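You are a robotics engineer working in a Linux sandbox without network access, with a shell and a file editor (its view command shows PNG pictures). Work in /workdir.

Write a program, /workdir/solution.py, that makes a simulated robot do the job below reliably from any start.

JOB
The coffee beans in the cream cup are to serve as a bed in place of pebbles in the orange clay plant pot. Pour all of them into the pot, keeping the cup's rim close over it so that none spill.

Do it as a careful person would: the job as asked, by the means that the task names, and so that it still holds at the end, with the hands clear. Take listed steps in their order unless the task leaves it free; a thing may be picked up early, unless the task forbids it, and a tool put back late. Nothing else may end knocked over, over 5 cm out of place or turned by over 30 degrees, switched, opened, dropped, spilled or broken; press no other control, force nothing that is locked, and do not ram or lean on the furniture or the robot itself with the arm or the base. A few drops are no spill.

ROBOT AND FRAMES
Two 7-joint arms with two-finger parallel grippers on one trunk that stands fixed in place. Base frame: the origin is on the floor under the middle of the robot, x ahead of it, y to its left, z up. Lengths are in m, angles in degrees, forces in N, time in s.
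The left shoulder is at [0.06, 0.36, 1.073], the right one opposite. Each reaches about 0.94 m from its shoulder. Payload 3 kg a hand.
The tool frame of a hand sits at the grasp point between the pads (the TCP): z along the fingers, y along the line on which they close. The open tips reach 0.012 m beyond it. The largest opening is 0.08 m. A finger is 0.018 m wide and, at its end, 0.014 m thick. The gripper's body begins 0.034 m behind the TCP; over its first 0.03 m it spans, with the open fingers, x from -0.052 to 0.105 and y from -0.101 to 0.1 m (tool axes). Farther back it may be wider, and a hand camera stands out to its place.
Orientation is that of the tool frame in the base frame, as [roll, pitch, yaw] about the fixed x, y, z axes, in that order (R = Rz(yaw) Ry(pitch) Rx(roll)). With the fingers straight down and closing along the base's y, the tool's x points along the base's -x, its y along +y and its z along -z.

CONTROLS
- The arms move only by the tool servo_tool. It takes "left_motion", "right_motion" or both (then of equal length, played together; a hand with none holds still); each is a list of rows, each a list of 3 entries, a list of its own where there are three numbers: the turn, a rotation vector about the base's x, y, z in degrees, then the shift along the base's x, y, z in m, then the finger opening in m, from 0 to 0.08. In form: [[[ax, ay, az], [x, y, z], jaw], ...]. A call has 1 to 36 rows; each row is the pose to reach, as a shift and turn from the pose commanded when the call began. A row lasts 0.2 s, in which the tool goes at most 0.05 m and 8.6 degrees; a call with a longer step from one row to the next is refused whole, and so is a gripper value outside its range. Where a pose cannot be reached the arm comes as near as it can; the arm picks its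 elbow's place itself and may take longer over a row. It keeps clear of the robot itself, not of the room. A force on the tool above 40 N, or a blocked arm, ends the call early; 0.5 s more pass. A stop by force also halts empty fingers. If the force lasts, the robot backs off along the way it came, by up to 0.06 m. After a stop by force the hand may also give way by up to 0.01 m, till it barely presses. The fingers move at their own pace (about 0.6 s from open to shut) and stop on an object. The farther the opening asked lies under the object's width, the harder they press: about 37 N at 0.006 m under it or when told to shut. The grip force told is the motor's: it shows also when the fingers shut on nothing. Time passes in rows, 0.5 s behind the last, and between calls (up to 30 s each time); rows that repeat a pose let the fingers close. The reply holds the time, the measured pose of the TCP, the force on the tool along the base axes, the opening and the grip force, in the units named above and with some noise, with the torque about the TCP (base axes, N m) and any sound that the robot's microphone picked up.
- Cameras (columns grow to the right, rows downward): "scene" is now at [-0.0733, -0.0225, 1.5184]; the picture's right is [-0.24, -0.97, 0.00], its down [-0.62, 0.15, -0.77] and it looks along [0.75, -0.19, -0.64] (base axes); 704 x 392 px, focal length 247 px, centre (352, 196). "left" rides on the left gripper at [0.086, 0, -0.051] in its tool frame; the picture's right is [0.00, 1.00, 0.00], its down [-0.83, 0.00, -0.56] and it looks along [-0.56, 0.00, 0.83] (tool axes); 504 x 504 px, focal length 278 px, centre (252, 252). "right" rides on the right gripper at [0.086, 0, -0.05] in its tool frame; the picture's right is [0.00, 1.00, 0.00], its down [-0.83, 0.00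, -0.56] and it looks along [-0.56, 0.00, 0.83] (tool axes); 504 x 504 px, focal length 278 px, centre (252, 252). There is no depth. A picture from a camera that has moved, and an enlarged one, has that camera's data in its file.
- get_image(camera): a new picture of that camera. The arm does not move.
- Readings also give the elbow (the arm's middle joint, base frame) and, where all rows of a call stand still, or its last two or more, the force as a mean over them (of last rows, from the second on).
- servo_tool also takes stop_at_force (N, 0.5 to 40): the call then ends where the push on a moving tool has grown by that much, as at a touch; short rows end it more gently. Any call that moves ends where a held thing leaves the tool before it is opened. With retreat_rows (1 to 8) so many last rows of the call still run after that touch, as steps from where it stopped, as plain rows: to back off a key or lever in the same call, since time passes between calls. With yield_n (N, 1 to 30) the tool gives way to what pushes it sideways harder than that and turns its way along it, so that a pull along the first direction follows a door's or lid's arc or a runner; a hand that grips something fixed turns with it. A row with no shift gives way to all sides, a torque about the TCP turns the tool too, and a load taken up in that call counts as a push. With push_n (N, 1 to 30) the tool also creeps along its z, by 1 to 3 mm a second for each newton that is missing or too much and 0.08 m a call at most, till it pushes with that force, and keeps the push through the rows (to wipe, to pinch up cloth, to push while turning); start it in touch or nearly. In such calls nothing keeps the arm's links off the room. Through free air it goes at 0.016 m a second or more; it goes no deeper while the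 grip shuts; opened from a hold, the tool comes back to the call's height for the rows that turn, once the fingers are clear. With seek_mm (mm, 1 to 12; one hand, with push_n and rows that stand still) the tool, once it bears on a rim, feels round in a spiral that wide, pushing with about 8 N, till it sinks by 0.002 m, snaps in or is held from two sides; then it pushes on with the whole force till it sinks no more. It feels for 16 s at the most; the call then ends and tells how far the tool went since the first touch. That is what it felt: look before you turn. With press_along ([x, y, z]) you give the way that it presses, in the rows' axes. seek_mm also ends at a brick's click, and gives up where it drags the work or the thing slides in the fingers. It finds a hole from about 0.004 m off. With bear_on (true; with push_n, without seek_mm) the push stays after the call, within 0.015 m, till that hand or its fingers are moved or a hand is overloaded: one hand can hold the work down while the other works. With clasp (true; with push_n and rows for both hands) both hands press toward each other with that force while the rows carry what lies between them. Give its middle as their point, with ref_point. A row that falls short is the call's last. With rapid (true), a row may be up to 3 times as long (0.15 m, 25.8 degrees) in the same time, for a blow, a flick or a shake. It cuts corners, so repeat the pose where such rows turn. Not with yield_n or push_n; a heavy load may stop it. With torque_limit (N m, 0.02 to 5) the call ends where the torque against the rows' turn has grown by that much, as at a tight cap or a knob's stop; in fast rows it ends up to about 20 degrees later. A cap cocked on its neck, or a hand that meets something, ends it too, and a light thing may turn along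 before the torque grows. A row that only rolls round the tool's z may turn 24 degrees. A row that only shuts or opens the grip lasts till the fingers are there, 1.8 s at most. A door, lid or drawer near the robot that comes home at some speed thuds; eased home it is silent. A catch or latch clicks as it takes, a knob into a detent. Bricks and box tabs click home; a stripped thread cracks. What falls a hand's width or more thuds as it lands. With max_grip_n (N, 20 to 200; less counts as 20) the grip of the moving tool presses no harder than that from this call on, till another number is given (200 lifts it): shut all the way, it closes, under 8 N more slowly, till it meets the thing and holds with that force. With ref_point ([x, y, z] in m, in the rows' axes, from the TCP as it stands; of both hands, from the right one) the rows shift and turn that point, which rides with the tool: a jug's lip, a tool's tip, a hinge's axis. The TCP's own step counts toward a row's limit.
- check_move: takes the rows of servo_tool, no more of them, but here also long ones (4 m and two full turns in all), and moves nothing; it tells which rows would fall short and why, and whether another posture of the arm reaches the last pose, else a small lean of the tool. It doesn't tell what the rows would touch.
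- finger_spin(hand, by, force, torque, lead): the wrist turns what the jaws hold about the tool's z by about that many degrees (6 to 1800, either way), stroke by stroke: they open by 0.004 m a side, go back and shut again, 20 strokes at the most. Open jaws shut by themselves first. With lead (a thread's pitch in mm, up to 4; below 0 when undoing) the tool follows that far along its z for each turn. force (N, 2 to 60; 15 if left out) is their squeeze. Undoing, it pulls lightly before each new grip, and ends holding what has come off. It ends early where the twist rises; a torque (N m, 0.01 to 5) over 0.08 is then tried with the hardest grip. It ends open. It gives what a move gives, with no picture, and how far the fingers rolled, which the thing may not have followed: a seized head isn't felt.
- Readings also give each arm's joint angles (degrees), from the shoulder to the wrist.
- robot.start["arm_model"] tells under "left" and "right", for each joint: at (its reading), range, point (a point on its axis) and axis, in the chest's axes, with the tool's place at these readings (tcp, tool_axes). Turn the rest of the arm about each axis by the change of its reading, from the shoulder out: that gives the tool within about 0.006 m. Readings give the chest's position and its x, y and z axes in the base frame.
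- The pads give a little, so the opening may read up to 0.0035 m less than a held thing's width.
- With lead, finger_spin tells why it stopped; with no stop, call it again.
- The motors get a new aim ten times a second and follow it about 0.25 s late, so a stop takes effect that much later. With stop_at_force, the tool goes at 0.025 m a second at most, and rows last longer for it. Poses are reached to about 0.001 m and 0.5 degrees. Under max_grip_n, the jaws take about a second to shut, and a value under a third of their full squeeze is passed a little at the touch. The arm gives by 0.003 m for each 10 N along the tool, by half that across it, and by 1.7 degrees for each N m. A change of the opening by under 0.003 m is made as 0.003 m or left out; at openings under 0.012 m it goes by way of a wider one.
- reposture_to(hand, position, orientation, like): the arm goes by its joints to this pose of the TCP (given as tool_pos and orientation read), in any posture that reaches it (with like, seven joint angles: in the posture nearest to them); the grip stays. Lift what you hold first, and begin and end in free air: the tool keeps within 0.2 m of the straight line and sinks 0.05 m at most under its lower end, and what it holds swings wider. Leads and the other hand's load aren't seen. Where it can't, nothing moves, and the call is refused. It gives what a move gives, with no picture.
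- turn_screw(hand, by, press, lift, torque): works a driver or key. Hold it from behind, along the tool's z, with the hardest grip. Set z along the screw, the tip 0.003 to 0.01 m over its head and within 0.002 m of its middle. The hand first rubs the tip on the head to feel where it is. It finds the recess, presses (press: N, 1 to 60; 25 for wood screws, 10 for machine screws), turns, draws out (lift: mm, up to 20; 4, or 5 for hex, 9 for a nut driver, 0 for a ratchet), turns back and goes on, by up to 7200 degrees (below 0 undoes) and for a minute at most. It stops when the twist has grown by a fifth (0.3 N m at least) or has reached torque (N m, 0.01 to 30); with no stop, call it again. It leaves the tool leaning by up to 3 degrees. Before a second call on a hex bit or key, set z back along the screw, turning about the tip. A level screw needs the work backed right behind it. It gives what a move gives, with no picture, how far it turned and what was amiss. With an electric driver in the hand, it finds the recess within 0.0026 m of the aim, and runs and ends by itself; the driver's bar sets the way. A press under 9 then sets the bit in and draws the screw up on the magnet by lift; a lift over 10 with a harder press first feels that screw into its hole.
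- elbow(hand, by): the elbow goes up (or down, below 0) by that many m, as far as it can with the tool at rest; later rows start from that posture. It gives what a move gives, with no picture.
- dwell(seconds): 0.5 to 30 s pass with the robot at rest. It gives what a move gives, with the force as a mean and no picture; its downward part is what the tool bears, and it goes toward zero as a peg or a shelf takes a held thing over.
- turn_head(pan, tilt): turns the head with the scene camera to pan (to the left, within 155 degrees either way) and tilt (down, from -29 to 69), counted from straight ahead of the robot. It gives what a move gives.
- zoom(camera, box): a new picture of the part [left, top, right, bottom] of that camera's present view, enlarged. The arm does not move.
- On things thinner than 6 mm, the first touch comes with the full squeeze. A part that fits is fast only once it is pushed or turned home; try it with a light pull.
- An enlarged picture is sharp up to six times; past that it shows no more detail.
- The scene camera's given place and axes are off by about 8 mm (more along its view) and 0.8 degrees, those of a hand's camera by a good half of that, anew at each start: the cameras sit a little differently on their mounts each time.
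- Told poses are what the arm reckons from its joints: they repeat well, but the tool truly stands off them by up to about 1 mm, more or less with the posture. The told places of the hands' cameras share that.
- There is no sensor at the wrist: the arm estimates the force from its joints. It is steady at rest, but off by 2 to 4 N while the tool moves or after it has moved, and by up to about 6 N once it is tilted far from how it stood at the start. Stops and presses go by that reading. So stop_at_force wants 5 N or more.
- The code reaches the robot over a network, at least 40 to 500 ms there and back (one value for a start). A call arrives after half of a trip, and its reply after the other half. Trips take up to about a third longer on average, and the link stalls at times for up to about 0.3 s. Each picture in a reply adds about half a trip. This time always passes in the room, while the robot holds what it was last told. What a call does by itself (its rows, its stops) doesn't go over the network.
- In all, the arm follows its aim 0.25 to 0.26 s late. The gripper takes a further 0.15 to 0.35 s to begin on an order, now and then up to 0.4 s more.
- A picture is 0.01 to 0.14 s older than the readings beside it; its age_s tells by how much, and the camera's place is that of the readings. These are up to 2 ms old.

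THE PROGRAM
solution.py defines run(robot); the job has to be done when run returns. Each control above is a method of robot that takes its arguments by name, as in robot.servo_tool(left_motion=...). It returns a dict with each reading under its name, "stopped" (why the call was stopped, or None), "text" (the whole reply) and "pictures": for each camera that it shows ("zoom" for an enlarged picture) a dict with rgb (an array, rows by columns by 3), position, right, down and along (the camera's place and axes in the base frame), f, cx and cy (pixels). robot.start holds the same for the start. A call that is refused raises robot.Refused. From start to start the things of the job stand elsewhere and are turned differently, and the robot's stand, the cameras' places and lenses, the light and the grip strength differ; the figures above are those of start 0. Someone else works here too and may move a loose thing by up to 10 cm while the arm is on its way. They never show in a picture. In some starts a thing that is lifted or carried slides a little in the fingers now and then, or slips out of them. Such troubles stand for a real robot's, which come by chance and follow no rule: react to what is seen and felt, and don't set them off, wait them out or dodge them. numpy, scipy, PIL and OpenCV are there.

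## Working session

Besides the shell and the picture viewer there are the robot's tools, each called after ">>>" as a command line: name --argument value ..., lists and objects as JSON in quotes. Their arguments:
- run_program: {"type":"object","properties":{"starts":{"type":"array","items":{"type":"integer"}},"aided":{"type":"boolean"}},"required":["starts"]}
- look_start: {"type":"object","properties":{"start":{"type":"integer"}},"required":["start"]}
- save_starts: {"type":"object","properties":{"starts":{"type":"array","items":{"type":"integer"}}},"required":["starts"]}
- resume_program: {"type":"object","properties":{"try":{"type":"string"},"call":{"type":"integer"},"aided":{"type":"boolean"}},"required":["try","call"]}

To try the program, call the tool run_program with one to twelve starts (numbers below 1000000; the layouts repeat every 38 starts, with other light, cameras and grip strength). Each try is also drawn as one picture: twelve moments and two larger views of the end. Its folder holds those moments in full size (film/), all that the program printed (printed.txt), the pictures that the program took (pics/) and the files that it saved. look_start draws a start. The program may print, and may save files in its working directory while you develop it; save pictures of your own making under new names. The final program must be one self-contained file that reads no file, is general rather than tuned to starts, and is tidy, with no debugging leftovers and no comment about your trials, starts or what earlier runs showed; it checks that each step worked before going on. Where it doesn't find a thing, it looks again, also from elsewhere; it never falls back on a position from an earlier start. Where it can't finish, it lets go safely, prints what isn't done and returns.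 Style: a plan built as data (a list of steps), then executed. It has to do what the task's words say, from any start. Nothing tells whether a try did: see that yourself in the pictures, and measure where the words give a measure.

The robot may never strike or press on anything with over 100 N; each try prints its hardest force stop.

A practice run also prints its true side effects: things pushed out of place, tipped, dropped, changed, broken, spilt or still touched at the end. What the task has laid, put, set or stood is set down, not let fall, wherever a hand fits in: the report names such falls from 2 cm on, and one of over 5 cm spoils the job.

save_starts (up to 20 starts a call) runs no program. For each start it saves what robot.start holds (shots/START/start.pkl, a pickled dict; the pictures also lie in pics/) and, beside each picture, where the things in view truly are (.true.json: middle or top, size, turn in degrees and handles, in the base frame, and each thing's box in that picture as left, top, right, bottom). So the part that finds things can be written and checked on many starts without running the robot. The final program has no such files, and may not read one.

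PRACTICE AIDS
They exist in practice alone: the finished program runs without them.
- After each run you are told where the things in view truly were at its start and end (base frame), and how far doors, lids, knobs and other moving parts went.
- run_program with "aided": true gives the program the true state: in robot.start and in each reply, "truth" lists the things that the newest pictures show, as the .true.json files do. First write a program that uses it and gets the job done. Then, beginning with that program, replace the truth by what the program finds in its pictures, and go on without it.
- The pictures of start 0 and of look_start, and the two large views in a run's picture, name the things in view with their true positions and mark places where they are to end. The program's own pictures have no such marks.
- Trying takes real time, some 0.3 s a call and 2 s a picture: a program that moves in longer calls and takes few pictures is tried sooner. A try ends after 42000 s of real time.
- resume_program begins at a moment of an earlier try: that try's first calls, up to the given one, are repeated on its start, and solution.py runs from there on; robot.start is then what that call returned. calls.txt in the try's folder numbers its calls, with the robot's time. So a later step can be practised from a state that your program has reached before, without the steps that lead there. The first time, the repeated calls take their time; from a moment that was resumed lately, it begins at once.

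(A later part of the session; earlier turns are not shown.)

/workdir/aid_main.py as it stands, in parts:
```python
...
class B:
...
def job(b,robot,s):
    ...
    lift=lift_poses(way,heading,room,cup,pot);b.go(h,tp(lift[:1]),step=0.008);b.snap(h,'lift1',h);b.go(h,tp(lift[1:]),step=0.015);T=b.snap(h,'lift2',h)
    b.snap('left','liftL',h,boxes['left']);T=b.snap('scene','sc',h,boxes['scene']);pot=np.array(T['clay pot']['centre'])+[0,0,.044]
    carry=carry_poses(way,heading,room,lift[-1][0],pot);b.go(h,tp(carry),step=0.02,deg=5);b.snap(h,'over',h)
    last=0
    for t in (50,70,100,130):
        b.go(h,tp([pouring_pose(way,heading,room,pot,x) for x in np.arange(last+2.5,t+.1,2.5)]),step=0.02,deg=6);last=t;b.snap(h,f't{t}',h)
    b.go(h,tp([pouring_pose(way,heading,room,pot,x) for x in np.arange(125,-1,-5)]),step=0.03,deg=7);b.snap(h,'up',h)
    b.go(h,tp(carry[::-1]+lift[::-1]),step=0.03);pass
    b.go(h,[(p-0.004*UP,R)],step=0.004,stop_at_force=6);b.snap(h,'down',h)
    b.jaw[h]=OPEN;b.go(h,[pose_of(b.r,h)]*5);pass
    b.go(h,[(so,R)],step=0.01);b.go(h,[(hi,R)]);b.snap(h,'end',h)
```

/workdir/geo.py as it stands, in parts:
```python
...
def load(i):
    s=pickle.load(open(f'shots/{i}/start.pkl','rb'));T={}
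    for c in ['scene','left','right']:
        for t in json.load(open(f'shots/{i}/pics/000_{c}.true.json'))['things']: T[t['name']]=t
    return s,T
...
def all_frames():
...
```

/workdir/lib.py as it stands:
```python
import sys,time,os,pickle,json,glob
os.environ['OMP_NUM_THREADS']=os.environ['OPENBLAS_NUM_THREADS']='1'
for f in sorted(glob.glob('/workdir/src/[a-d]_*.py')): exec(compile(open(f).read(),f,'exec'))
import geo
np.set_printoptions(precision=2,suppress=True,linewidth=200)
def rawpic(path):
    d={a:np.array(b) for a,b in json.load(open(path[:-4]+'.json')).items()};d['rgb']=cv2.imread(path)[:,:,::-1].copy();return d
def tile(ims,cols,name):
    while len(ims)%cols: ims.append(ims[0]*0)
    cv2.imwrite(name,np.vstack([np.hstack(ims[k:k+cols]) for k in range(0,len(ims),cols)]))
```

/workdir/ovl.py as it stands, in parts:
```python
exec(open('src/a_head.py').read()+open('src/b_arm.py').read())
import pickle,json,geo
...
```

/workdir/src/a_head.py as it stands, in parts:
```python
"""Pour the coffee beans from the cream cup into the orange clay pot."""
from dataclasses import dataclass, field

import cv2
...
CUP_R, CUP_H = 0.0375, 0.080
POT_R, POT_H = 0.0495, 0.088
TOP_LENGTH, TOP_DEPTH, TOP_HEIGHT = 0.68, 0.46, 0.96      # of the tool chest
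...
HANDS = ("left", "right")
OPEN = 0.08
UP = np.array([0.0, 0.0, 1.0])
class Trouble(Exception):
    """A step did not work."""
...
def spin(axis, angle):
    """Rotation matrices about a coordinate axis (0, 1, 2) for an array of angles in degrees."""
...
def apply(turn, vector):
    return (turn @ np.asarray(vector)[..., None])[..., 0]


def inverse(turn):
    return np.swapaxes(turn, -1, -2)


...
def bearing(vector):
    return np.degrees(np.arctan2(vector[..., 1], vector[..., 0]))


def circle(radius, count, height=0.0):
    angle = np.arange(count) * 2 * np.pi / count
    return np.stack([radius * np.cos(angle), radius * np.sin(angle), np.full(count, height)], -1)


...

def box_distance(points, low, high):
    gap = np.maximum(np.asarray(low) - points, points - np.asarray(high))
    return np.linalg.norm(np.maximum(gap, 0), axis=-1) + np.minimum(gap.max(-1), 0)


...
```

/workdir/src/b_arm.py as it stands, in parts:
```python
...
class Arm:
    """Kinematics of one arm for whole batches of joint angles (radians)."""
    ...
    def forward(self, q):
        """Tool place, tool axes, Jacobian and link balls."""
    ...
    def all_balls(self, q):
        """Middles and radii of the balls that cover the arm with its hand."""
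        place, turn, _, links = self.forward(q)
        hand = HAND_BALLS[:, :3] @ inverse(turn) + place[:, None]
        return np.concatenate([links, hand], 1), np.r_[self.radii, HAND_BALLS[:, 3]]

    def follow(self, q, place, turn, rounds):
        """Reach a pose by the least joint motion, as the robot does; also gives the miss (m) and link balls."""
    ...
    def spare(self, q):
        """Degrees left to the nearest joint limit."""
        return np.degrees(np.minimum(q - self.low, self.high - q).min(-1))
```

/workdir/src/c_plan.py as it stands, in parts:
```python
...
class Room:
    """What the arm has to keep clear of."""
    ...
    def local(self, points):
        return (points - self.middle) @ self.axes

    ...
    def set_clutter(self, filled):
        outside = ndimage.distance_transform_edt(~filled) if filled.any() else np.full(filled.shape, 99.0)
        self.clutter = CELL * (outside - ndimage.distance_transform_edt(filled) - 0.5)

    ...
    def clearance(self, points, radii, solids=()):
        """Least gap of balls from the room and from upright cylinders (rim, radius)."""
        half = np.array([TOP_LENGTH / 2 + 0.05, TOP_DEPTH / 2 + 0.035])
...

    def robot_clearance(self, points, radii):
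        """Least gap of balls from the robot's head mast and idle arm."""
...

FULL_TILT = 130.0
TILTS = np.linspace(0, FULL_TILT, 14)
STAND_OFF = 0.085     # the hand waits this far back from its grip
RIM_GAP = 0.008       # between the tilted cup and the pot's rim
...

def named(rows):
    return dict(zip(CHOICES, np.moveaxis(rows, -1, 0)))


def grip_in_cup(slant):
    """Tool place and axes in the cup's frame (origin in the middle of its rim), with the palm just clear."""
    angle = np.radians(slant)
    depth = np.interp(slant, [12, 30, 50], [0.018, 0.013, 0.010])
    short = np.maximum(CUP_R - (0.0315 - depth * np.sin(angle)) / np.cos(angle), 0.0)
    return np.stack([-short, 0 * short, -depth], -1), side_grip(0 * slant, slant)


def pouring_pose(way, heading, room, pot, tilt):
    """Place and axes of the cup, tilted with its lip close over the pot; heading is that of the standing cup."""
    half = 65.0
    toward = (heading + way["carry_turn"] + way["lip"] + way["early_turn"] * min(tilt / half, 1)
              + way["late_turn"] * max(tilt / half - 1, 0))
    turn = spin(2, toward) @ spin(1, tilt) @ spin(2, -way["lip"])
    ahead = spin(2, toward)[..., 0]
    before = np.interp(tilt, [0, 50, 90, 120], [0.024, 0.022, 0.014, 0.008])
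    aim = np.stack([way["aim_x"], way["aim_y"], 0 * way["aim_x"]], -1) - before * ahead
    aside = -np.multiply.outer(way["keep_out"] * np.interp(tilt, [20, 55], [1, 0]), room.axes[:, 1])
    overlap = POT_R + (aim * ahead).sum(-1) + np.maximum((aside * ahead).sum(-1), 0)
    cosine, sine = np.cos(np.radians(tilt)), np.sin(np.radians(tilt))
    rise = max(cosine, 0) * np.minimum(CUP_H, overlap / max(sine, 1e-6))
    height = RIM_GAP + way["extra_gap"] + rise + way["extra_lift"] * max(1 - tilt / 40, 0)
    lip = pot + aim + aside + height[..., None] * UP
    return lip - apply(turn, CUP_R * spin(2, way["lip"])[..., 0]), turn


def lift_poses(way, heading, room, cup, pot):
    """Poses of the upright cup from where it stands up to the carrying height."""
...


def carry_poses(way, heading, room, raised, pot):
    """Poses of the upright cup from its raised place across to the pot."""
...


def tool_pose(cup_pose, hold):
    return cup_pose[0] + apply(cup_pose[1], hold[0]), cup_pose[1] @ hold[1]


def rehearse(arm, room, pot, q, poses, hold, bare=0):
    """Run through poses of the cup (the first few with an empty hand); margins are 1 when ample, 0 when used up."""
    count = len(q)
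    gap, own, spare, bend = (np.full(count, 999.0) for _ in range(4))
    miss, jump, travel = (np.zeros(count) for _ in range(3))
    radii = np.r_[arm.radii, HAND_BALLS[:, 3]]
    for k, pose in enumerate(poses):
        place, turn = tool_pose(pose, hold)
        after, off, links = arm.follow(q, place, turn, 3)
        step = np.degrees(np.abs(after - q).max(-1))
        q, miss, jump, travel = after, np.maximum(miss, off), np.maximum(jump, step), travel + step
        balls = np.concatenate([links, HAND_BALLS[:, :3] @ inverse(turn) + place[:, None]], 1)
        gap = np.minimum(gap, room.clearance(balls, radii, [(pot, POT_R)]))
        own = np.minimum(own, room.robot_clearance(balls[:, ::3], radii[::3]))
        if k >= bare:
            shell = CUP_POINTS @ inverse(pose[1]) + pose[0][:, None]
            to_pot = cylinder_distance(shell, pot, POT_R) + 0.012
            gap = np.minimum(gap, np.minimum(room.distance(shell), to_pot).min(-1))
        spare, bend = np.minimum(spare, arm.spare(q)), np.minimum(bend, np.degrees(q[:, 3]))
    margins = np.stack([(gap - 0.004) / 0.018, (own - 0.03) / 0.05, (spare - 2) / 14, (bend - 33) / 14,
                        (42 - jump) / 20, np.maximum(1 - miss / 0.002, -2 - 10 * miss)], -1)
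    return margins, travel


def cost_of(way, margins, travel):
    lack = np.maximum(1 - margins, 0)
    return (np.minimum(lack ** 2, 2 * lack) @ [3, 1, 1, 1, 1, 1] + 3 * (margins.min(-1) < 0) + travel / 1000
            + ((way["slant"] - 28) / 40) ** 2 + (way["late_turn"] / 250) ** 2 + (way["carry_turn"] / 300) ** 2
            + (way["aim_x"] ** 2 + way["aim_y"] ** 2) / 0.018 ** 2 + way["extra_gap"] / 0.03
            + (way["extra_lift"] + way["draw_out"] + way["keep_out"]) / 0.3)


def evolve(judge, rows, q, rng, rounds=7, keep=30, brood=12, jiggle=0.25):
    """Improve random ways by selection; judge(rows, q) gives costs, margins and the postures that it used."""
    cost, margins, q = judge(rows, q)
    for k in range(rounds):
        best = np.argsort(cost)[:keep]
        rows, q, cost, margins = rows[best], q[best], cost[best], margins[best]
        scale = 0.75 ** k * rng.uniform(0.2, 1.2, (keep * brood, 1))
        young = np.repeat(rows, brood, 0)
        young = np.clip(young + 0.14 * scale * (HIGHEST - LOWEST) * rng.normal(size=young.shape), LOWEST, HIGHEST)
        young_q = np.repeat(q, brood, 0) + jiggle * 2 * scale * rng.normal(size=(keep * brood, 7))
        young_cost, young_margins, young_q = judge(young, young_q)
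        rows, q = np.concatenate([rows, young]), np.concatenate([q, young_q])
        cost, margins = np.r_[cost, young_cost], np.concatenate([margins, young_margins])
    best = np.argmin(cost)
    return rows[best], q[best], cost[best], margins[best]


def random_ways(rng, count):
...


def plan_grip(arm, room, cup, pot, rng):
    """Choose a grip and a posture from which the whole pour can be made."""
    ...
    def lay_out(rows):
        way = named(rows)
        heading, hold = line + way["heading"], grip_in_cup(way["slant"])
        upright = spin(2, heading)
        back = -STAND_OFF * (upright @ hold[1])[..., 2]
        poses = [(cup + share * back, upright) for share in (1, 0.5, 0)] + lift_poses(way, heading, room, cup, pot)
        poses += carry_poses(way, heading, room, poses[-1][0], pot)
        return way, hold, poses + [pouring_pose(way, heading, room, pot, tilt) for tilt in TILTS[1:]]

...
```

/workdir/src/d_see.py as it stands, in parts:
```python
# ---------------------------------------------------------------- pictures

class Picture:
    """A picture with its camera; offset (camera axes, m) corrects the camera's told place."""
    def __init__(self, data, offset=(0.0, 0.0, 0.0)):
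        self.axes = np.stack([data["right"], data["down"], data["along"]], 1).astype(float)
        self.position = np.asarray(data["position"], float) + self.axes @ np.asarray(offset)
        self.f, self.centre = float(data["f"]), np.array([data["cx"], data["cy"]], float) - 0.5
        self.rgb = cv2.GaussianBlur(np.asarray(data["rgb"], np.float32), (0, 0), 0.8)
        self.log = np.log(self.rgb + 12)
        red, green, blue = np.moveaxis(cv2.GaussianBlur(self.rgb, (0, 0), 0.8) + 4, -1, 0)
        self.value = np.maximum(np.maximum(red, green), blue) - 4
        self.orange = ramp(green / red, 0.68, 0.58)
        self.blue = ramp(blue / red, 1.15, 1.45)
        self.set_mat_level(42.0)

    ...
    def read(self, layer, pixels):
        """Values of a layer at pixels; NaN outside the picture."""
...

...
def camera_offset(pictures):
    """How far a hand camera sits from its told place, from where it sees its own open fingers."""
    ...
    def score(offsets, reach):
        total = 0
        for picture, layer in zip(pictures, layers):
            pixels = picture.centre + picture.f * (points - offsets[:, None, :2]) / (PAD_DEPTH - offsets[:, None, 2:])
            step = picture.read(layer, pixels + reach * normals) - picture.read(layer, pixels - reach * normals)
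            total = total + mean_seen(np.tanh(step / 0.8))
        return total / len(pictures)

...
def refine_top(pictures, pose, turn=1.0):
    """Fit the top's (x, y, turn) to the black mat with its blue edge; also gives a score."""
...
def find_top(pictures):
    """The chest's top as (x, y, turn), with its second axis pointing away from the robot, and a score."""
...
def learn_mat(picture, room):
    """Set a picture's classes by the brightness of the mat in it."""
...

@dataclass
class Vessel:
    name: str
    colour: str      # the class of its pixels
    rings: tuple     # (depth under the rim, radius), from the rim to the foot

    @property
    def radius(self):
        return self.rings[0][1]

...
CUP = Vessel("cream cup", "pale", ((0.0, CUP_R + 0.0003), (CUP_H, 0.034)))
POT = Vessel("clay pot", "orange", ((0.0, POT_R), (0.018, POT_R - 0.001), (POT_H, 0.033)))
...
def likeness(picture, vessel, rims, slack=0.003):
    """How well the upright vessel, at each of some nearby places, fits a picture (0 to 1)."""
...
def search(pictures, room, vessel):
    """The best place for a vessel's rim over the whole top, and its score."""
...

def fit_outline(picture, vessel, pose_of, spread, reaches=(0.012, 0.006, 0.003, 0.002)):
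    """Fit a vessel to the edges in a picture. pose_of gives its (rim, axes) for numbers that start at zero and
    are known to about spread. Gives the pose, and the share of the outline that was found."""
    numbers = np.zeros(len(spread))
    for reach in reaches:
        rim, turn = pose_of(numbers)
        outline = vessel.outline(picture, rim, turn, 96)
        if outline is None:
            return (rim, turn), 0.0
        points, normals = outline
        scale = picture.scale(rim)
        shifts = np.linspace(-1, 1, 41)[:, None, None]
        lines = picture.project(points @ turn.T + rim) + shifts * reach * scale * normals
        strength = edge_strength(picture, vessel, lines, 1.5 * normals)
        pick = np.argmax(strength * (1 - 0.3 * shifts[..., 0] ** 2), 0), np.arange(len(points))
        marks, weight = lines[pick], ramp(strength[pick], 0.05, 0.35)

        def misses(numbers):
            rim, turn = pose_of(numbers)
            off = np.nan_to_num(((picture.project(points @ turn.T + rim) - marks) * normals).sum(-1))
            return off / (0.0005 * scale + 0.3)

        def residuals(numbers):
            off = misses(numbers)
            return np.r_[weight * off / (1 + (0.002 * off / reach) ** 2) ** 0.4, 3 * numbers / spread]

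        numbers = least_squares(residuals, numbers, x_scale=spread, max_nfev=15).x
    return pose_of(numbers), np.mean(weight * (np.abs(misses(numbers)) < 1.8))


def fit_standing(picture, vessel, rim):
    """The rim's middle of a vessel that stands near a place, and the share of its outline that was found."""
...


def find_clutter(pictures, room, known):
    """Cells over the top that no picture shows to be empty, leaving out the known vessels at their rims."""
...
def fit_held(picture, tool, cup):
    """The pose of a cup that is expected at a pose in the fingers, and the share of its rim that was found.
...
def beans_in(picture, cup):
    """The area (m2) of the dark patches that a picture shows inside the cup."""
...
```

```bash
cd /workdir && python - <<'E'
p='src/a_head.py';s=open(p).read()
s=s.replace('''def box_distance(''','''def turn_vector(start, end):
    """The rotation vector in degrees that turns one set of axes into another."""
    return Rotation.from_matrix(end @ inverse(start)).as_rotvec(degrees=True)


def between(start, end, share):
    """A pose (place, axes) part of the way from one pose to another."""
    turn = Rotation.from_rotvec(share * turn_vector(start[1], end[1]), degrees=True).as_matrix()
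    return start[0] + share * (end[0] - start[0]), turn @ start[1]


def apart(first, second):
    """How far two poses lie apart: in m and in degrees."""
    return np.linalg.norm(second[0] - first[0]), np.linalg.norm(turn_vector(first[1], second[1]))


def box_distance(''').replace("dataclass, field","dataclass")
open(p,'w').write(s)

p='src/c_plan.py';s=open(p).read()
s=s.replace('''FULL_TILT = 130.0
TILTS = np.linspace(0, FULL_TILT, 14)
''','''PEEK_TILT = 40.0      # the hand's camera sees the pot, with the whole cup still above it
BRINK_TILT = 70.0     # the beans are about to run
FULL_TILT = 130.0
TILTS = np.arange(10, FULL_TILT + 1, 10)
''')
s=s.replace("(0.0315 - depth","(0.0335 - depth").replace("[0.018, 0.013, 0.010]","[0.018, 0.014, 0.011]")
s=s.replace('''    cosine, sine = np.cos''','''    overlap = overlap + np.interp(tilt, [PEEK_TILT, BRINK_TILT - 5], [0.045, 0])
    cosine, sine = np.cos''')
s=s.replace('((way["slant"] - 28) / 40) ** 2','((way["slant"] - 35) / 35) ** 2')
s=s.replace('''def tool_pose(cup_pose, hold):
    return cup_pose[0] + apply(cup_pose[1], hold[0]), cup_pose[1] @ hold[1]
''','''def tool_pose(cup, hold):
    """The tool's pose for a pose of the cup; hold is the tool's pose in the cup's frame."""
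    return cup[0] + apply(cup[1], hold[0]), cup[1] @ hold[1]


def cup_pose(tool, hold):
    turn = tool[1] @ hold[1].T
    return tool[0] - turn @ hold[0], turn
''')
s=s.replace("for tilt in TILTS[1:]]","for tilt in TILTS]")
s=s.replace("def evolve(judge, rows, q, rng, rounds=7, keep=30, brood=12, jiggle=0.25):","def evolve(judge, rows, q, rng, rounds=8, keep=30, brood=12):").replace("jiggle * 2 * scale","0.5 * scale")
s=s.replace('''    best = np.argmin(cost)
    return rows[best], q[best], cost[best], margins[best]
''','''    best = np.argmin(cost)
    return Choice(rows[best], q[best], cost[best], margins[best].min())
''')
s=s.replace('''def named(rows):''','''@dataclass
class Choice:
    row: np.ndarray
    posture: np.ndarray    # joint angles at its beginning
    cost: float
    margin: float          # under 0 where it is too tight


def named(rows):''')
s=s.rstrip()+'''


def plan_pour(arm, room, pot, q, cup, hold, row, rng):
    """Choose how to carry and tilt the cup as it now hangs in the hand, starting from a row chosen before."""
    heading = bearing(cup[1][:, 0])

    def judge(rows, _):
        way, postures = named(rows), np.tile(q, (len(rows), 1))
        poses = carry_poses(way, heading, room, cup[0], pot)
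        poses += [pouring_pose(way, heading, room, pot, tilt) for tilt in TILTS]
        margins, travel = rehearse(arm, room, pot, postures, poses, hold)
        return cost_of(way, margins, travel), margins, postures

    return evolve(judge, np.vstack([row, random_ways(rng, 800)]), None, rng, rounds=6)


def joint_way_gap(arm, room, solids, start, ends):
    """The least gap from the room and the robot on ways by the joints from one posture to each of several."""
    gaps = []
    for share in np.linspace(0.1, 1, 19):
        balls, radii = arm.all_balls(start + share * (ends - start))
        gaps += [room.clearance(balls, radii, solids), room.robot_clearance(balls, radii)]
    return np.min(gaps, 0)


def plan_entry(arm, room, solids, rest, posture, waiting):
    """A place over the waiting pose, reached in free air from the posture of rest: place, posture and least gap."""
    up, out = (part.ravel() for part in np.meshgrid([0.08, 0.14, 0.20, 0.28], [0.0, 0.04, 0.09, 0.15, 0.22]))
    places = waiting[0] + np.outer(up, UP) - np.outer(out, room.axes[:, 1])
    q, gap = np.tile(posture, (len(places), 1)), np.full(len(places), 0.06)
    for share in np.linspace(0, 1, 7)[1:]:
        q, miss, _ = arm.follow(q, waiting[0] + share * (places - waiting[0]), waiting[1], 4)
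        gap = np.minimum(gap, room.clearance(*arm.all_balls(q), solids) + 0.06 * (1 - share))
        gap = np.where((miss < 0.002) & (arm.spare(q) > 3), gap, -1)
    gap = np.minimum(gap, joint_way_gap(arm, room, solids, rest, q))
    best = np.argmax(gap - 0.05 * np.hypot(up - 0.14, out - 0.04))
    return places[best], q[best], gap[best]


def plan_view(arm, room, q, tool, swing):
    """A pose near the shoulder, swung outward by about so many degrees, from which the hand's camera sees the top.
    None if no straight way to one is clear."""
    swings, reaches = (part.ravel() for part in np.meshgrid(np.arange(-60, 11, 10), [0.28, 0.34, 0.40]))
    places = arm.shoulder + reaches[:, None] * spin(2, arm.side * swings)[..., 0] + 0.36 * UP
    sight = room.middle - places
    slants = np.degrees(np.arctan2(0.05 - sight[:, 2], 0.08 + np.linalg.norm(sight[:, :2], axis=-1))) + 31
    turns = spin(2, bearing(sight)) @ spin(1, slants.clip(70, 90) - 90) @ np.diag([-1.0, 1.0, -1.0])
    least = min(0.05, room.clearance(*arm.all_balls(q[None]))[0] - 0.005)
    q, clear = np.tile(q, (len(places), 1)), np.ones(len(places), bool)
    for share in np.linspace(0, 1, 11)[1:]:
        q, miss, _ = arm.follow(q, *between(tool, (places, turns), share), 3)
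        clear &= (room.clearance(*arm.all_balls(q)) > least) & (miss < 0.003) & (arm.spare(q) > 3)
    best = np.argmin(np.abs(swings - swing) + 200 * reaches + 1000 * ~clear)
    return (places[best], turns[best]) if clear[best] else None
'''
s=s.replace("    cost, margins, q = judge(rows, q)\n    for k","    cost, margins, q = judge(rows, q)\n    for k")
open(p,'w').write(s)

p='src/d_see.py';s=open(p).read()
old=s[s.index("    total = 0\n    for picture in pictures:\n        scores = np.zeros(x.shape)"):s.index("def fit_outline")]
new='''    maps = []
    for picture in pictures:
        scores = np.zeros(x.shape)
        for i in range(0, x.shape[0], block):
            for j in range(0, x.shape[1], block):
                part = np.s_[i:i + block, j:j + block]
                scores[part] = likeness(picture, vessel, rims[part].reshape(-1, 3)).reshape(block, block)
        maps.append(0.7 * ndimage.maximum_filter(scores, 3) + 0.3 * scores)
    total = (np.mean(maps, 0) + np.max(maps, 0)) / 2
    best = np.unravel_index(np.argmax(total), total.shape)
    return rims[best], total[best]


'''
s=s.replace(old,new)
open(p,'w').write(s)
E
cat > src/e_run.py <<'E'


# ---------------------------------------------------------------- the robot

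class Rig:
    """The robot's controls, with its newest readings."""

    def __init__(self, robot):
        self.robot, self.reading = robot, robot.start
        self.arms = {hand: Arm(robot.start, hand) for hand in HANDS}
        self.jaws = dict.fromkeys(HANDS, OPEN)
        self.offsets = {hand: camera_offset([Picture(robot.start["pictures"][hand])])[0] for hand in HANDS}

    def pose(self, hand):
        turn = Rotation.from_euler("xyz", self.reading[f"{hand}_orientation"], degrees=True)
        return np.array(self.reading[f"{hand}_tool_pos"]), turn.as_matrix()

    def posture(self, hand):
        return np.radians(self.reading[f"{hand}_joint angles"])

    def opening(self, hand):
        return self.reading[f"{hand}_opening"]

    def look(self, hand):
        return Picture(self.robot.get_image(camera=hand)["pictures"][hand], self.offsets[hand])

    def look_with_head(self, pan, tilt, span=None):
        """A picture of the head's camera, enlarged to so many focal lengths round its middle if a span is given."""
        self.reading = self.robot.turn_head(pan=float(pan), tilt=float(tilt))
        if span is None:
            return Picture(self.robot.get_image(camera="scene")["pictures"]["scene"])
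        lens = self.robot.start["pictures"]["scene"]
        middle = np.array([lens["cx"], lens["cy"]])
        half = np.minimum(lens["f"] * np.array(span), middle)
        box = np.r_[middle - half, middle + half].astype(int).tolist()
        return Picture(self.robot.zoom(camera="scene", box=box)["pictures"]["zoom"])

    def move(self, hand, poses, pace=0.03, degrees=7.0, **options):
        """Take the tool through poses, by at most so many m and degrees a row."""
        path = [self.pose(hand)]
        for pose in poses:
            start = path[-1]
            count = max(1, int(np.ceil(max(np.divide(apart(start, pose), (pace, degrees))))))
            path += [between(start, pose, k / count) for k in range(1, count + 1)]
        for first in range(1, len(path), 36):
            (place, turn), part = self.pose(hand), path[first:first + 36]
            rows = [[turn_vector(turn, pose[1]).tolist(), (pose[0] - place).tolist(), self.jaws[hand]] for pose in part]
            self.reading = self.robot.servo_tool(**{f"{hand}_motion": rows}, **options)
            distance, angle = apart(self.pose(hand), part[-1])
            if distance > 0.008 or angle > 4 or (self.reading["stopped"] and "stop_at_force" not in options):
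                raise Trouble(self.reading["stopped"] or f"the {hand} hand fell short of its aim")

    def set_jaws(self, hand, opening):
        self.jaws[hand] = opening
        self.reading = self.robot.servo_tool(**{f"{hand}_motion": [[[0, 0, 0], [0, 0, 0], opening]] * 5})

    def reposture(self, hand, posture):
        """Go to a posture by the joints, in hops that keep near the straight way between the joint angles."""
        start = self.posture(hand)
        count = int(np.degrees(np.abs(posture - start).max()) // 70) + 1
        for q in np.linspace(start, posture, count + 1)[1:]:
            place, turn = (part[0] for part in self.arms[hand].forward(q[None])[:2])
            orientation = Rotation.from_matrix(turn).as_euler("xyz", degrees=True)
            self.reading = self.robot.reposture_to(hand=hand, position=place.tolist(),
                                                   orientation=orientation.tolist(), like=np.degrees(q).tolist())
            if self.reading["stopped"]:
                raise Trouble(self.reading["stopped"])


# ---------------------------------------------------------------- the job

SEEN = 0.30           # the least score of a vessel that is searched for
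BEAN = 40e-6          # the least dark area that is a bean, in m2


class Job:
    """What is known of the things and of the hand's work on them, and the steps of the plan."""

    def __init__(self, robot):
        self.rig = Rig(robot)
        self.rng = np.random.default_rng(0)
        self.room = None
        self.cup = self.pot = None     # the middles of their rims as they stand
        self.home = None               # where the cup was first picked up
        self.hand = self.rest = None   # the hand that is out at work, and the posture that it left
        self.entry = None              # the pose over the cup by which it comes and goes
        self.choice = self.heading = None
        self.grip = self.hold = None   # the tool in the cup's frame: as meant, and as last seen
        self.trail = []                # the poses that the held cup has gone through
        self.raised = 0                # how many of them belong to the lift
        self.poured = False

    @property
    def arm(self):
        return self.rig.arms[self.hand]

    @property
    def way(self):
        return named(self.choice.row)

    @property
    def holding(self):
        return self.hold is not None and self.rig.opening(self.hand) > 1.7 * CUP_R

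    # -- looking

    def look(self, hand):
        return learn_mat(self.rig.look(hand), self.room)

    def look_round(self):
        """Pictures of the top from both hands and from the head, whose camera is lined up on the top's edge."""
        sight = self.room.middle - self.rig.robot.start["pictures"]["scene"]["position"]
        tilt = np.degrees(np.arctan2(-sight[2], np.hypot(*sight[:2])))
        head = learn_mat(self.rig.look_with_head(bearing(sight), tilt, span=(0.62, 0.48)), self.room)
        top = np.r_[self.room.middle[:2], bearing(self.room.axes[:, 0])]
        head.position[:2] += np.clip(top - refine_top([head], top, turn=0)[0], -0.03, 0.03)[:2]
        return [head] + [self.look(hand) for hand in HANDS]

    def take_view(self, hand, swing):
        view = plan_view(self.rig.arms[hand], self.room, self.rig.posture(hand), self.rig.pose(hand), swing)
        if view is not None:
            self.rig.move(hand, [view])

    def sight(self, vessel, rim, picture, least):
        """A closer measure of a vessel that is expected at a place, or None if it is not there."""
        near = rim + np.stack(np.meshgrid(*[np.arange(-5, 6) * 0.004] * 2, [0]), -1).reshape(-1, 3)
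        found, share = fit_standing(picture, vessel, near[np.argmax(likeness(picture, vessel, near))])
        return found if share > least and np.linalg.norm(found - rim) < 0.02 else None

    def sight_cup(self):
        cup = self.sight(CUP, np.r_[self.cup[:2], TOP_HEIGHT + CUP_H], self.look(self.hand), 0.5)
        if cup is None:
            raise Trouble("the cup is not where it was")
        self.cup = cup

    def measure_hold(self, level=True):
        """Look how the cup sits in the fingers, and give the picture. Only level beans tell how it has swung."""
        if not self.holding:
            raise Trouble("the cup is not in the fingers")
        picture, tool = self.rig.look(self.hand), self.rig.pose(self.hand)
        expected = cup_pose(tool, self.hold)
        (rim, turn), share = fit_held(picture, tool, expected)
        if share < 0.45:
            return picture, False
        if not level or apart(expected, (rim, turn))[1] < 8:
            turn = expected[1]
        self.hold = (tool[0] - rim) @ turn, turn.T @ tool[1]
        return picture, True

    def check_hold(self, level=True):
        picture, seen = self.measure_hold(level)
        distance, angle = apart(self.grip, self.hold)
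        if not seen or distance > 0.008 or angle > 10:
            raise Trouble("the cup has slid in the fingers")
        return picture

    # -- moving the cup

    def carry_through(self, poses, **speed):
        self.trail += poses
        self.rig.move(self.hand, [tool_pose(pose, self.hold) for pose in poses], **speed)

    def retrace(self, keep):
        """Go back along the trail, from wherever the hand is on it, till so many poses are left."""
        now = cup_pose(self.rig.pose(self.hand), self.hold)
        nearest = np.argmin([np.dot(apart(now, pose), (1, 0.002)) for pose in self.trail])
        self.trail = self.trail[:nearest + 1]
        self.rig.move(self.hand, [tool_pose(pose, self.hold) for pose in self.trail[keep - 1:][::-1]])
        self.trail = self.trail[:keep]

    def tilted(self, start, end, step):
        tilts = np.arange(start + step, end + step / 2, step)
        return [pouring_pose(self.way, self.heading, self.room, self.pot, tilt) for tilt in tilts]

    # -- the steps

    def find_chest(self):
        start = self.rig.robot.start["pictures"]
        pictures = [Picture(start["scene"])] + [Picture(start[hand], self.rig.offsets[hand]) for hand in HANDS]
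        for pan in (0, -45, 45, None):
            top, score = find_top(pictures)
            if score > 0.15:
                break
            if pan is None:
                raise Trouble("the tool chest is not to be seen")
            pictures = [self.rig.look_with_head(pan, 40)] + pictures[-2:]
        self.room = Room(np.r_[top[:2], TOP_HEIGHT], spin(2, top[2]))
        for hand in HANDS:
            self.take_view(hand, 0)
        top = refine_top([learn_mat(picture, self.room) for picture in pictures[1:]] + self.look_round(), top)[0]
        self.room = Room(np.r_[top[:2], TOP_HEIGHT], spin(2, top[2]))

    def survey(self):
        pictures = self.look_round()
        for hand in (*HANDS, None):
            (self.cup, cup_score), (self.pot, pot_score) = (search(pictures, self.room, thing) for thing in (CUP, POT))
            if min(cup_score, pot_score) > SEEN:
                break
            if hand is None:
                raise Trouble(f"no upright {(CUP if cup_score < pot_score else POT).name} is to be seen")
            self.take_view(hand, -50)
            pictures.append(self.look(hand))
            self.take_view(hand, 0)
        self.room.set_clutter(find_clutter(pictures, self.room, [(CUP, self.cup), (POT, self.pot)]))

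    def choose_grip(self):
        options = []
        hands = sorted(HANDS, key=lambda hand: self.room.local(self.rig.arms[hand].shoulder)[1])
        for hand in hands * 3:
            arm, idle = self.rig.arms[hand], HANDS[hand == "left"]
            balls, radii = self.rig.arms[idle].all_balls(self.rig.posture(idle)[None])
            room = replace(self.room, parked=(balls[0], radii))
            choice = plan_grip(arm, room, self.cup, self.pot, self.rng)
            heading = bearing(self.cup - arm.shoulder) + named(choice.row)["heading"]
            grip = grip_in_cup(named(choice.row)["slant"])
            waiting = backed_off(tool_pose((self.cup, spin(2, heading)), grip), STAND_OFF)
            solids = [(self.cup, CUP_R), (self.pot, POT_R)]
            place, posture, gap = plan_entry(arm, room, solids, self.rig.posture(hand), choice.posture, waiting)
            if choice.margin > -0.1 and gap > 0.015:
                cost = choice.cost + 20 * max(0.05 - gap, 0)
                options.append((cost, hand, room, choice, heading, grip, (place, waiting[1]), posture))
                if cost < 1:
                    break
        if not options:
            raise Trouble("no clear way to pour was found")
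        _, self.hand, self.room, self.choice, self.heading, self.grip, self.entry, self.over = min(options, key=lambda option: option[0])
        self.rest = self.rig.posture(self.hand)

    def reach(self):
        def gripping():
            return tool_pose((self.cup, spin(2, self.heading)), self.grip)

        self.rig.reposture(self.hand, self.over)
        self.rig.move(self.hand, [self.entry])
        self.sight_cup()
        self.rig.move(self.hand, [backed_off(gripping(), STAND_OFF)])
        pot, score = search(self.look_round(), self.room, POT)
        if score > SEEN and np.linalg.norm(pot - self.pot) > 0.025:
            raise Trouble("the pot is not where it was")
        self.sight_cup()
        self.rig.move(self.hand, [backed_off(gripping(), 0.04)], pace=0.015)
        self.sight_cup()
        self.rig.move(self.hand, [gripping()], pace=0.006)

    def take_cup(self):
        self.rig.set_jaws(self.hand, 0.0)
        self.hold = self.grip
        self.trail = [(self.cup, spin(2, self.heading))]
        self.raised = 1
        self.check_hold()
        self.trail = [(cup_pose(self.rig.pose(self.hand), self.hold)[0], spin(2, self.heading))]
        if self.home is None:
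            self.home = self.cup

    def lift(self):
        poses = lift_poses(self.way, self.heading, self.room, self.trail[0][0], self.pot)
        self.raised = 1 + len(poses)
        self.carry_through(poses[:1], pace=0.008)
        self.check_hold()
        self.carry_through(poses[1:], pace=0.015)
        self.check_hold()

    def carry(self):
        for _ in range(3):
            cup = self.trail[-1]
            self.choice = plan_pour(self.arm, self.room, self.pot, self.rig.posture(self.hand), cup, self.hold,
                                    self.choice.row, self.rng)
            if self.choice.margin < -0.15:
                raise Trouble("no clear way leads to the pot with this grip")
            self.heading = bearing(cup[1][:, 0])
            self.carry_through(carry_poses(self.way, self.heading, self.room, cup[0], self.pot), pace=0.02, degrees=5)
            self.check_hold()
            upright = len(self.trail)
            self.carry_through(self.tilted(0, PEEK_TILT, 5), pace=0.02, degrees=6)
            pot = self.sight(POT, self.pot, learn_mat(self.check_hold(level=False), self.room), 0.35)
            if pot is not None:
                self.pot = pot
                return
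            pot, score = search(self.look_round(), self.room, POT)
            self.retrace(upright)
            if score < SEEN:
                break
            self.pot = pot
        raise Trouble("the pot is not where it was")

    def pour(self):
        peek = len(self.trail)
        for shakes in (0, 2, 4):
            if self.poured:
                return
            self.carry_through(self.tilted(PEEK_TILT, BRINK_TILT, 3), pace=0.015, degrees=5)
            if self.sight(POT, self.pot, self.check_hold(level=False), 0.3) is None:
                raise Trouble("the pot is not under the cup")
            self.carry_through(self.tilted(BRINK_TILT, FULL_TILT, 2), pace=0.015, degrees=5)
            full, eased = (tool_pose(self.trail[k], self.hold) for k in (-1, -4))
            self.rig.move(self.hand, [eased, full] * shakes + [full] * 5, pace=0.04, degrees=8)
            self.retrace(peek)
            picture, seen = self.measure_hold(level=False)
            self.poured = seen and beans_in(picture, cup_pose(self.rig.pose(self.hand), self.hold)) < BEAN
        if not self.poured:
            raise Trouble("beans stay in the cup")

    def set_down(self):
        self.retrace(self.raised)
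        self.measure_hold()
        stand = self.trail[0][0]
        shift = np.zeros(3)
        if len(self.trail) == self.raised > 1:
            shift = plan_spot(self.arm, self.room, self.pot, self.rig.posture(self.hand), self.trail, self.hold, self.home)
        self.trail = [(place + shift, turn) for place, turn in self.trail]
        self.entry = self.entry[0] + shift, self.entry[1]
        self.rig.move(self.hand, [tool_pose(pose, self.hold) for pose in self.trail[:0:-1]], pace=0.02)
        self.measure_hold()
        place, turn = tool_pose(self.trail[0], self.hold)
        self.rig.move(self.hand, [(place + 0.004 * UP, turn)], pace=0.008)
        self.rig.move(self.hand, [(place - 0.0005 * UP, turn)], pace=0.003, stop_at_force=6)
        self.cup = stand + shift
        self.rig.set_jaws(self.hand, OPEN)
        self.hold = None
        self.rig.move(self.hand, [backed_off(self.rig.pose(self.hand), STAND_OFF)], pace=0.012)
        self.sight_cup()

    def withdraw(self):
        if self.hold is not None:
            self.retrace(self.raised)
            self.hold = None
        self.rig.set_jaws(self.hand, OPEN)
        self.rig.move(self.hand, [self.entry], pace=0.02)
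        self.rig.reposture(self.hand, self.rest)
        self.hand = None

    def back_out(self):
        """Set the cup down if it is held, and take the hand away."""
        for _ in range(3):
            try:
                if self.hand and self.holding:
                    self.set_down()
                if self.hand:
                    self.withdraw()
                return True
            except (Trouble, self.rig.robot.Refused) as trouble:
                print(f"While backing out: {trouble}.")
        return False


PLAN = [
    ("find the tool chest", Job.find_chest),
    ("find the cup and the pot", Job.survey),
    ("choose a grip", Job.choose_grip),
    ("reach for the cup", Job.reach),
    ("grip the cup", Job.take_cup),
    ("lift the cup", Job.lift),
    ("bring its rim over the pot", Job.carry),
    ("pour out the beans", Job.pour),
    ("set the cup back", Job.set_down),
    ("take the hand away", Job.withdraw),
]
ATTEMPTS = 7


def run(robot):
    job = Job(robot)
    for _ in range(ATTEMPTS):
        try:
            for name, step in PLAN:
                step(job)
            print("Done: the beans are in the pot and the cup stands empty.")
            return
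        except (Trouble, robot.Refused) as trouble:
            print(f"Could not {name}: {trouble}.")
            if not job.back_out():
                break
    print("Not done:", "the cup is not back in its place." if job.poured else "the beans are not all in the pot.")
E
python - <<'E'
p='/workdir/src/c_plan.py';s=open(p).read()
s=s.replace('''def rehearse(''','''def backed_off(tool, distance):
    return tool[0] - distance * tool[1][..., 2], tool[1]


def rehearse(''')
s=s.replace('''def joint_way_gap(''','''def plan_spot(arm, room, pot, q, lift, hold, home):
    """How far to shift the poses of a lift so that, run backward, they set the cup on a clear spot near its home."""
    wish = (home - lift[0][0]) * [1, 1, 0]
    shifts = np.concatenate([[wish, 0 * wish]] + [wish + circle(radius, 12) for radius in (0.015, 0.03, 0.045)])
    poses = [(lift[-1][0] + share * shifts, lift[-1][1]) for share in (0.25, 0.5, 0.75)]
    poses += [(place + shifts, turn) for place, turn in lift[::-1]]
    poses = [(place, np.tile(turn, (len(shifts), 1, 1))) for place, turn in poses]
    margin = rehearse(arm, room, pot, np.tile(q, (len(shifts), 1)), poses, hold)[0].min(-1)
    margin = np.minimum(margin, (np.linalg.norm((poses[-1][0] - pot)[:, :2], axis=-1) - CUP_R - POT_R) / 0.02)
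    beyond = (np.abs(room.local(poses[-1][0])[:, :2]) + CUP_R + 0.012 - [TOP_LENGTH / 2, TOP_DEPTH / 2]).max(-1)
    margin[beyond > max(beyond[1], 0)] = -9
    return shifts[np.argmax(np.minimum(margin, 0.1) - 2 * np.linalg.norm(shifts - wish, axis=-1))]


def joint_way_gap(''')
open(p,'w').write(s)
p='/workdir/src/a_head.py';s=open(p).read();s=s.replace("import dataclass\n","import dataclass, replace\n");open(p,'w').write(s)
E
sed -i 's/\[a-d\]_/[a-e]_/' lib.py
cat > t_plan.py <<'E'
from lib import *
D,F,REF=geo.all_frames();O=pickle.load(open('offs.pkl','rb'))
class Fake: pass
for i in eval(sys.argv[1]):
    s,T=D[i];t0=time.time()
    pics=[Picture(s['pictures']['scene'])]+[Picture(s['pictures'][h],O[i][h]) for h in HANDS]
    pose,sc=find_top(pics);room=Room(np.r_[pose[:2],TOP_HEIGHT],spin(2,pose[2]))
    for p in pics:learn_mat(p,room)
    pics[0].position[:2]+=pose[:2]-refine_top(pics[:1],pose,0)[0][:2]
    (cup,a),(pot,b)=(search(pics,room,V) for V in(CUP,POT));arms={h:Arm(s,h) for h in HANDS};Q={};out=f'{i} {a:.2f} {b:.2f}'
    for h,A in arms.items():
        q=np.radians(s[h+'_joint angles']);tool=(np.array(s[h+'_tool_pos']),Rotation.from_euler('xyz',s[h+'_orientation'],degrees=True).as_matrix())
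        v=plan_view(A,room,q,tool,0);q=q[None]
        if v is not None:
            for k in np.linspace(0,1,11)[1:]: q=A.follow(q,*[x[None] for x in between(tool,v,k)],3)[0]
        Q[h]=q[0];out+=f' {h[0]}{None if v is None else v[0][:2]}'
    room.set_clutter(find_clutter(pics,room,[(CUP,cup),(POT,pot)]));rng=np.random.default_rng(0)
    for h in('right','left'):
        A=arms[h];idle=HANDS[h=='left'];B,r=arms[idle].all_balls(Q[idle][None]);room.parked=(B[0],r)
        c=plan_grip(A,room,cup,pot,rng);w=named(c.row)
        wait=backed_off(tool_pose((cup,spin(2,bearing(cup-A.shoulder)+w['heading'])),grip_in_cup(w['slant'])),STAND_OFF)
        pl,q,gap=plan_entry(A,room,[(cup,CUP_R),(pot,POT_R)],Q[h],c.posture,wait)
        out+=f" | {h[0]} c{c.cost:.1f} m{c.margin:.2f} sl{w['slant']:.0f} lip{w['lip']:.0f} g{gap:.3f}"
        if c.cost<1 and gap>0.04:break
    print(out,f't{time.time()-t0:.0f}',flush=True)
E
(timeout 550 python t_plan.py 'range(0,38,2)' > s1.txt 2>&1 &  timeout 550 python t_plan.py 'range(1,38,2)' > s2.txt 2>&1; wait); sort -n s1.txt s2.txt
```

```text
0 0.64 0.67 l[0.34 0.36] r[ 0.34 -0.36] | r c0.2 m0.96 sl33 lip-16 g0.060 t11
1 0.63 0.57 l[0.34 0.36] r[ 0.34 -0.36] | r c0.3 m0.96 sl29 lip-20 g0.060 t11
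2 0.50 0.60 l[0.34 0.36] r[ 0.34 -0.36] | r c0.4 m1.00 sl32 lip-23 g0.060 t11
3 0.61 0.68 l[0.34 0.36] r[ 0.34 -0.36] | r c0.2 m0.95 sl33 lip-16 g0.060 t12
4 0.74 0.54 l[0.34 0.36] r[ 0.34 -0.36] | r c0.3 m0.99 sl30 lip-22 g0.060 t11
5 0.42 0.60 lNone r[ 0.34 -0.36] | r c0.6 m0.92 sl25 lip21 g0.060 t11
6 0.47 0.66 l[0.34 0.36] r[ 0.34 -0.36] | r c1.5 m0.52 sl45 lip-26 g0.060 | l c0.7 m0.83 sl32 lip19 g0.060 t20
7 0.70 0.69 l[0.34 0.36] r[ 0.34 -0.36] | r c0.2 m0.94 sl35 lip-14 g0.060 t11
8 0.76 0.73 l[0.34 0.31] r[ 0.34 -0.36] | r c0.2 m0.95 sl33 lip-16 g0.060 t11
9 0.61 0.39 l[0.34 0.36] r[ 0.34 -0.36] | r c0.5 m0.82 sl32 lip-29 g0.060 t11
10 0.71 0.67 l[0.34 0.36] r[ 0.34 -0.36] | r c0.2 m0.97 sl30 lip-18 g0.060 t11
11 0.66 0.72 l[0.34 0.36] r[ 0.34 -0.36] | r c1.3 m0.72 sl23 lip27 g0.060 | l c6.7 m-0.05 sl34 lip-48 g0.060 t20
12 0.66 0.72 l[0.34 0.36] r[ 0.34 -0.36] | r c0.3 m0.93 sl34 lip-19 g0.060 t11
13 0.82 0.60 l[0.34 0.36] r[ 0.34 -0.36] | r c0.3 m0.89 sl31 lip-24 g0.060 t11
14 0.55 0.64 l[0.34 0.36] r[ 0.34 -0.36] | r c0.2 m0.99 sl30 lip-18 g0.060 t10
15 0.74 0.66 l[0.34 0.36] r[ 0.34 -0.36] | r c0.2 m0.96 sl33 lip-19 g0.060 t11
16 0.76 0.53 l[0.34 0.36] r[ 0.34 -0.36] | r c3.8 m0.28 sl25 lip67 g0.060 | l c4.4 m0.10 sl17 lip55 g0.060 t20
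17 0.61 0.38 l[0.34 0.36] r[ 0.34 -0.36] | r c1.8 m0.70 sl20 lip-51 g0.060 | l c2.9 m0.27 sl26 lip45 g0.060 t20
18 0.50 0.65 l[0.34 0.36] r[ 0.34 -0.36] | r c0.4 m0.96 sl34 lip-20 g0.060 t11
19 0.75 0.56 l[0.34 0.36] r[ 0.34 -0.36] | r c0.3 m0.93 sl30 lip-23 g0.060 t11
20 0.71 0.66 l[0.34 0.36] r[ 0.34 -0.36] | r c0.2 m0.97 sl34 lip-18 g0.060 t12
21 0.50 0.69 l[0.34 0.36] r[ 0.34 -0.36] | r c0.7 m0.99 sl24 lip25 g0.060 t12
22 0.40 0.52 l[0.34 0.31] r[ 0.34 -0.36] | r c0.4 m0.90 sl36 lip-19 g0.060 t11
23 0.52 0.60 l[0.34 0.36] r[ 0.34 -0.36] | r c0.2 m0.96 sl34 lip-17 g0.060 t12
24 0.60 0.53 l[0.34 0.31] r[ 0.34 -0.36] | r c0.2 m0.98 sl32 lip-18 g0.060 t12
25 0.78 0.64 l[0.34 0.36] r[ 0.34 -0.36] | r c0.2 m0.96 sl34 lip-19 g0.060 t12
26 0.76 0.53 l[0.34 0.36] r[ 0.34 -0.36] | r c0.2 m0.96 sl32 lip-18 g0.060 t12
27 0.78 0.43 l[0.34 0.36] r[ 0.34 -0.36] | r c4.5 m0.06 sl20 lip60 g0.060 | l c7.9 m-0.07 sl25 lip59 g0.060 t22
28 0.42 0.67 l[0.34 0.36] r[ 0.34 -0.36] | r c0.2 m0.94 sl30 lip-20 g0.060 t12
29 0.58 0.67 l[0.34 0.36] r[ 0.34 -0.36] | r c0.3 m0.90 sl35 lip-6 g0.060 t12
30 0.62 0.65 l[0.34 0.36] r[ 0.34 -0.36] | r c0.2 m0.96 sl34 lip-14 g0.060 t12
31 0.59 0.49 l[0.34 0.36] r[ 0.34 -0.36] | r c0.5 m0.91 sl26 lip-24 g0.060 t12
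32 0.73 0.64 l[0.34 0.36] r[ 0.34 -0.36] | r c0.2 m0.93 sl34 lip-12 g0.060 t12
33 0.68 0.72 l[0.34 0.36] r[ 0.34 -0.36] | r c0.4 m0.99 sl34 lip-18 g0.060 t12
34 0.74 0.70 l[0.34 0.36] r[ 0.34 -0.36] | r c0.2 m0.94 sl34 lip-15 g0.060 t12
35 0.52 0.59 l[0.34 0.36] r[ 0.34 -0.36] | r c0.2 m0.95 sl35 lip-21 g0.060 t12
36 0.78 0.56 l[0.34 0.36] r[ 0.34 -0.36] | r c0.2 m0.96 sl34 lip-19 g0.060 t12
37 0.57 0.60 l[0.34 0.36] r[ 0.34 -0.36] | r c0.2 m0.96 sl34 lip-18 g0.060 t12
```

```bash
cd /workdir && cat > dbg.py <<'E'


_LOG=[]
def _note(*a): _LOG.append(' '.join(map(str,a)))
np.set_printoptions(precision=4,suppress=True,linewidth=200)
def _wrap(name,show):
    f=globals()[name]
    def g(*a,**k):
        r=f(*a,**k);_note('   ',name,show(r,a));return r
    globals()[name]=g
_wrap('search',lambda r,a:(a[2].name,r[0],round(float(r[1]),2)))
_wrap('fit_standing',lambda r,a:(a[1].name,r[0],round(float(r[1]),2)))
_wrap('fit_held',lambda r,a:(((r[0][0]-a[1][0])@a[1][1]*1e3).round(1),round(float(apart(r[0],a[2])[1])),round(float(r[1]),2)))
_wrap('beans_in',lambda r,a:round(r*1e6))
_wrap('plan_grip',lambda r,a:(a[0].hand,r.row.round(3).tolist(),round(float(r.cost),2),round(float(r.margin),2)))
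_wrap('plan_pour',lambda r,a:(r.row.round(3).tolist(),round(float(r.cost),2),round(float(r.margin),2)))
_wrap('plan_spot',lambda r,a:r)
_wrap('plan_entry',lambda r,a:(r[0],np.degrees(r[1]).round(),r[2]))
_mv=Rig.move
def _move(self,hand,poses,**k):
    try:_mv(self,hand,poses,**k)
    finally:
        r=self.reading
        if poses:_note('   mv',r['time_s'],hand[0],((self.pose(hand)[0]-poses[-1][0])*1e3).round(1),r[hand+'_contact_force'],r[hand+'_opening'],r[hand+'_gripper_force'],(r['stopped'] or '')[:90],[l for l in r['text'].split('\n') if 'sound' in l] or '')
Rig.move=_move
def _step(n,f):
    def g(job):
        _note(n);f(job)
    return n,g
PLAN=[_step(*x) for x in PLAN]
_run=run
def run(robot):
    try:_run(robot)
    finally:open('notes.txt','w').write('\n'.join(_LOG)+'\n')
E
cat src/*.py dbg.py > solution.py; python -c "import solution"
```

```text
(no output)
```

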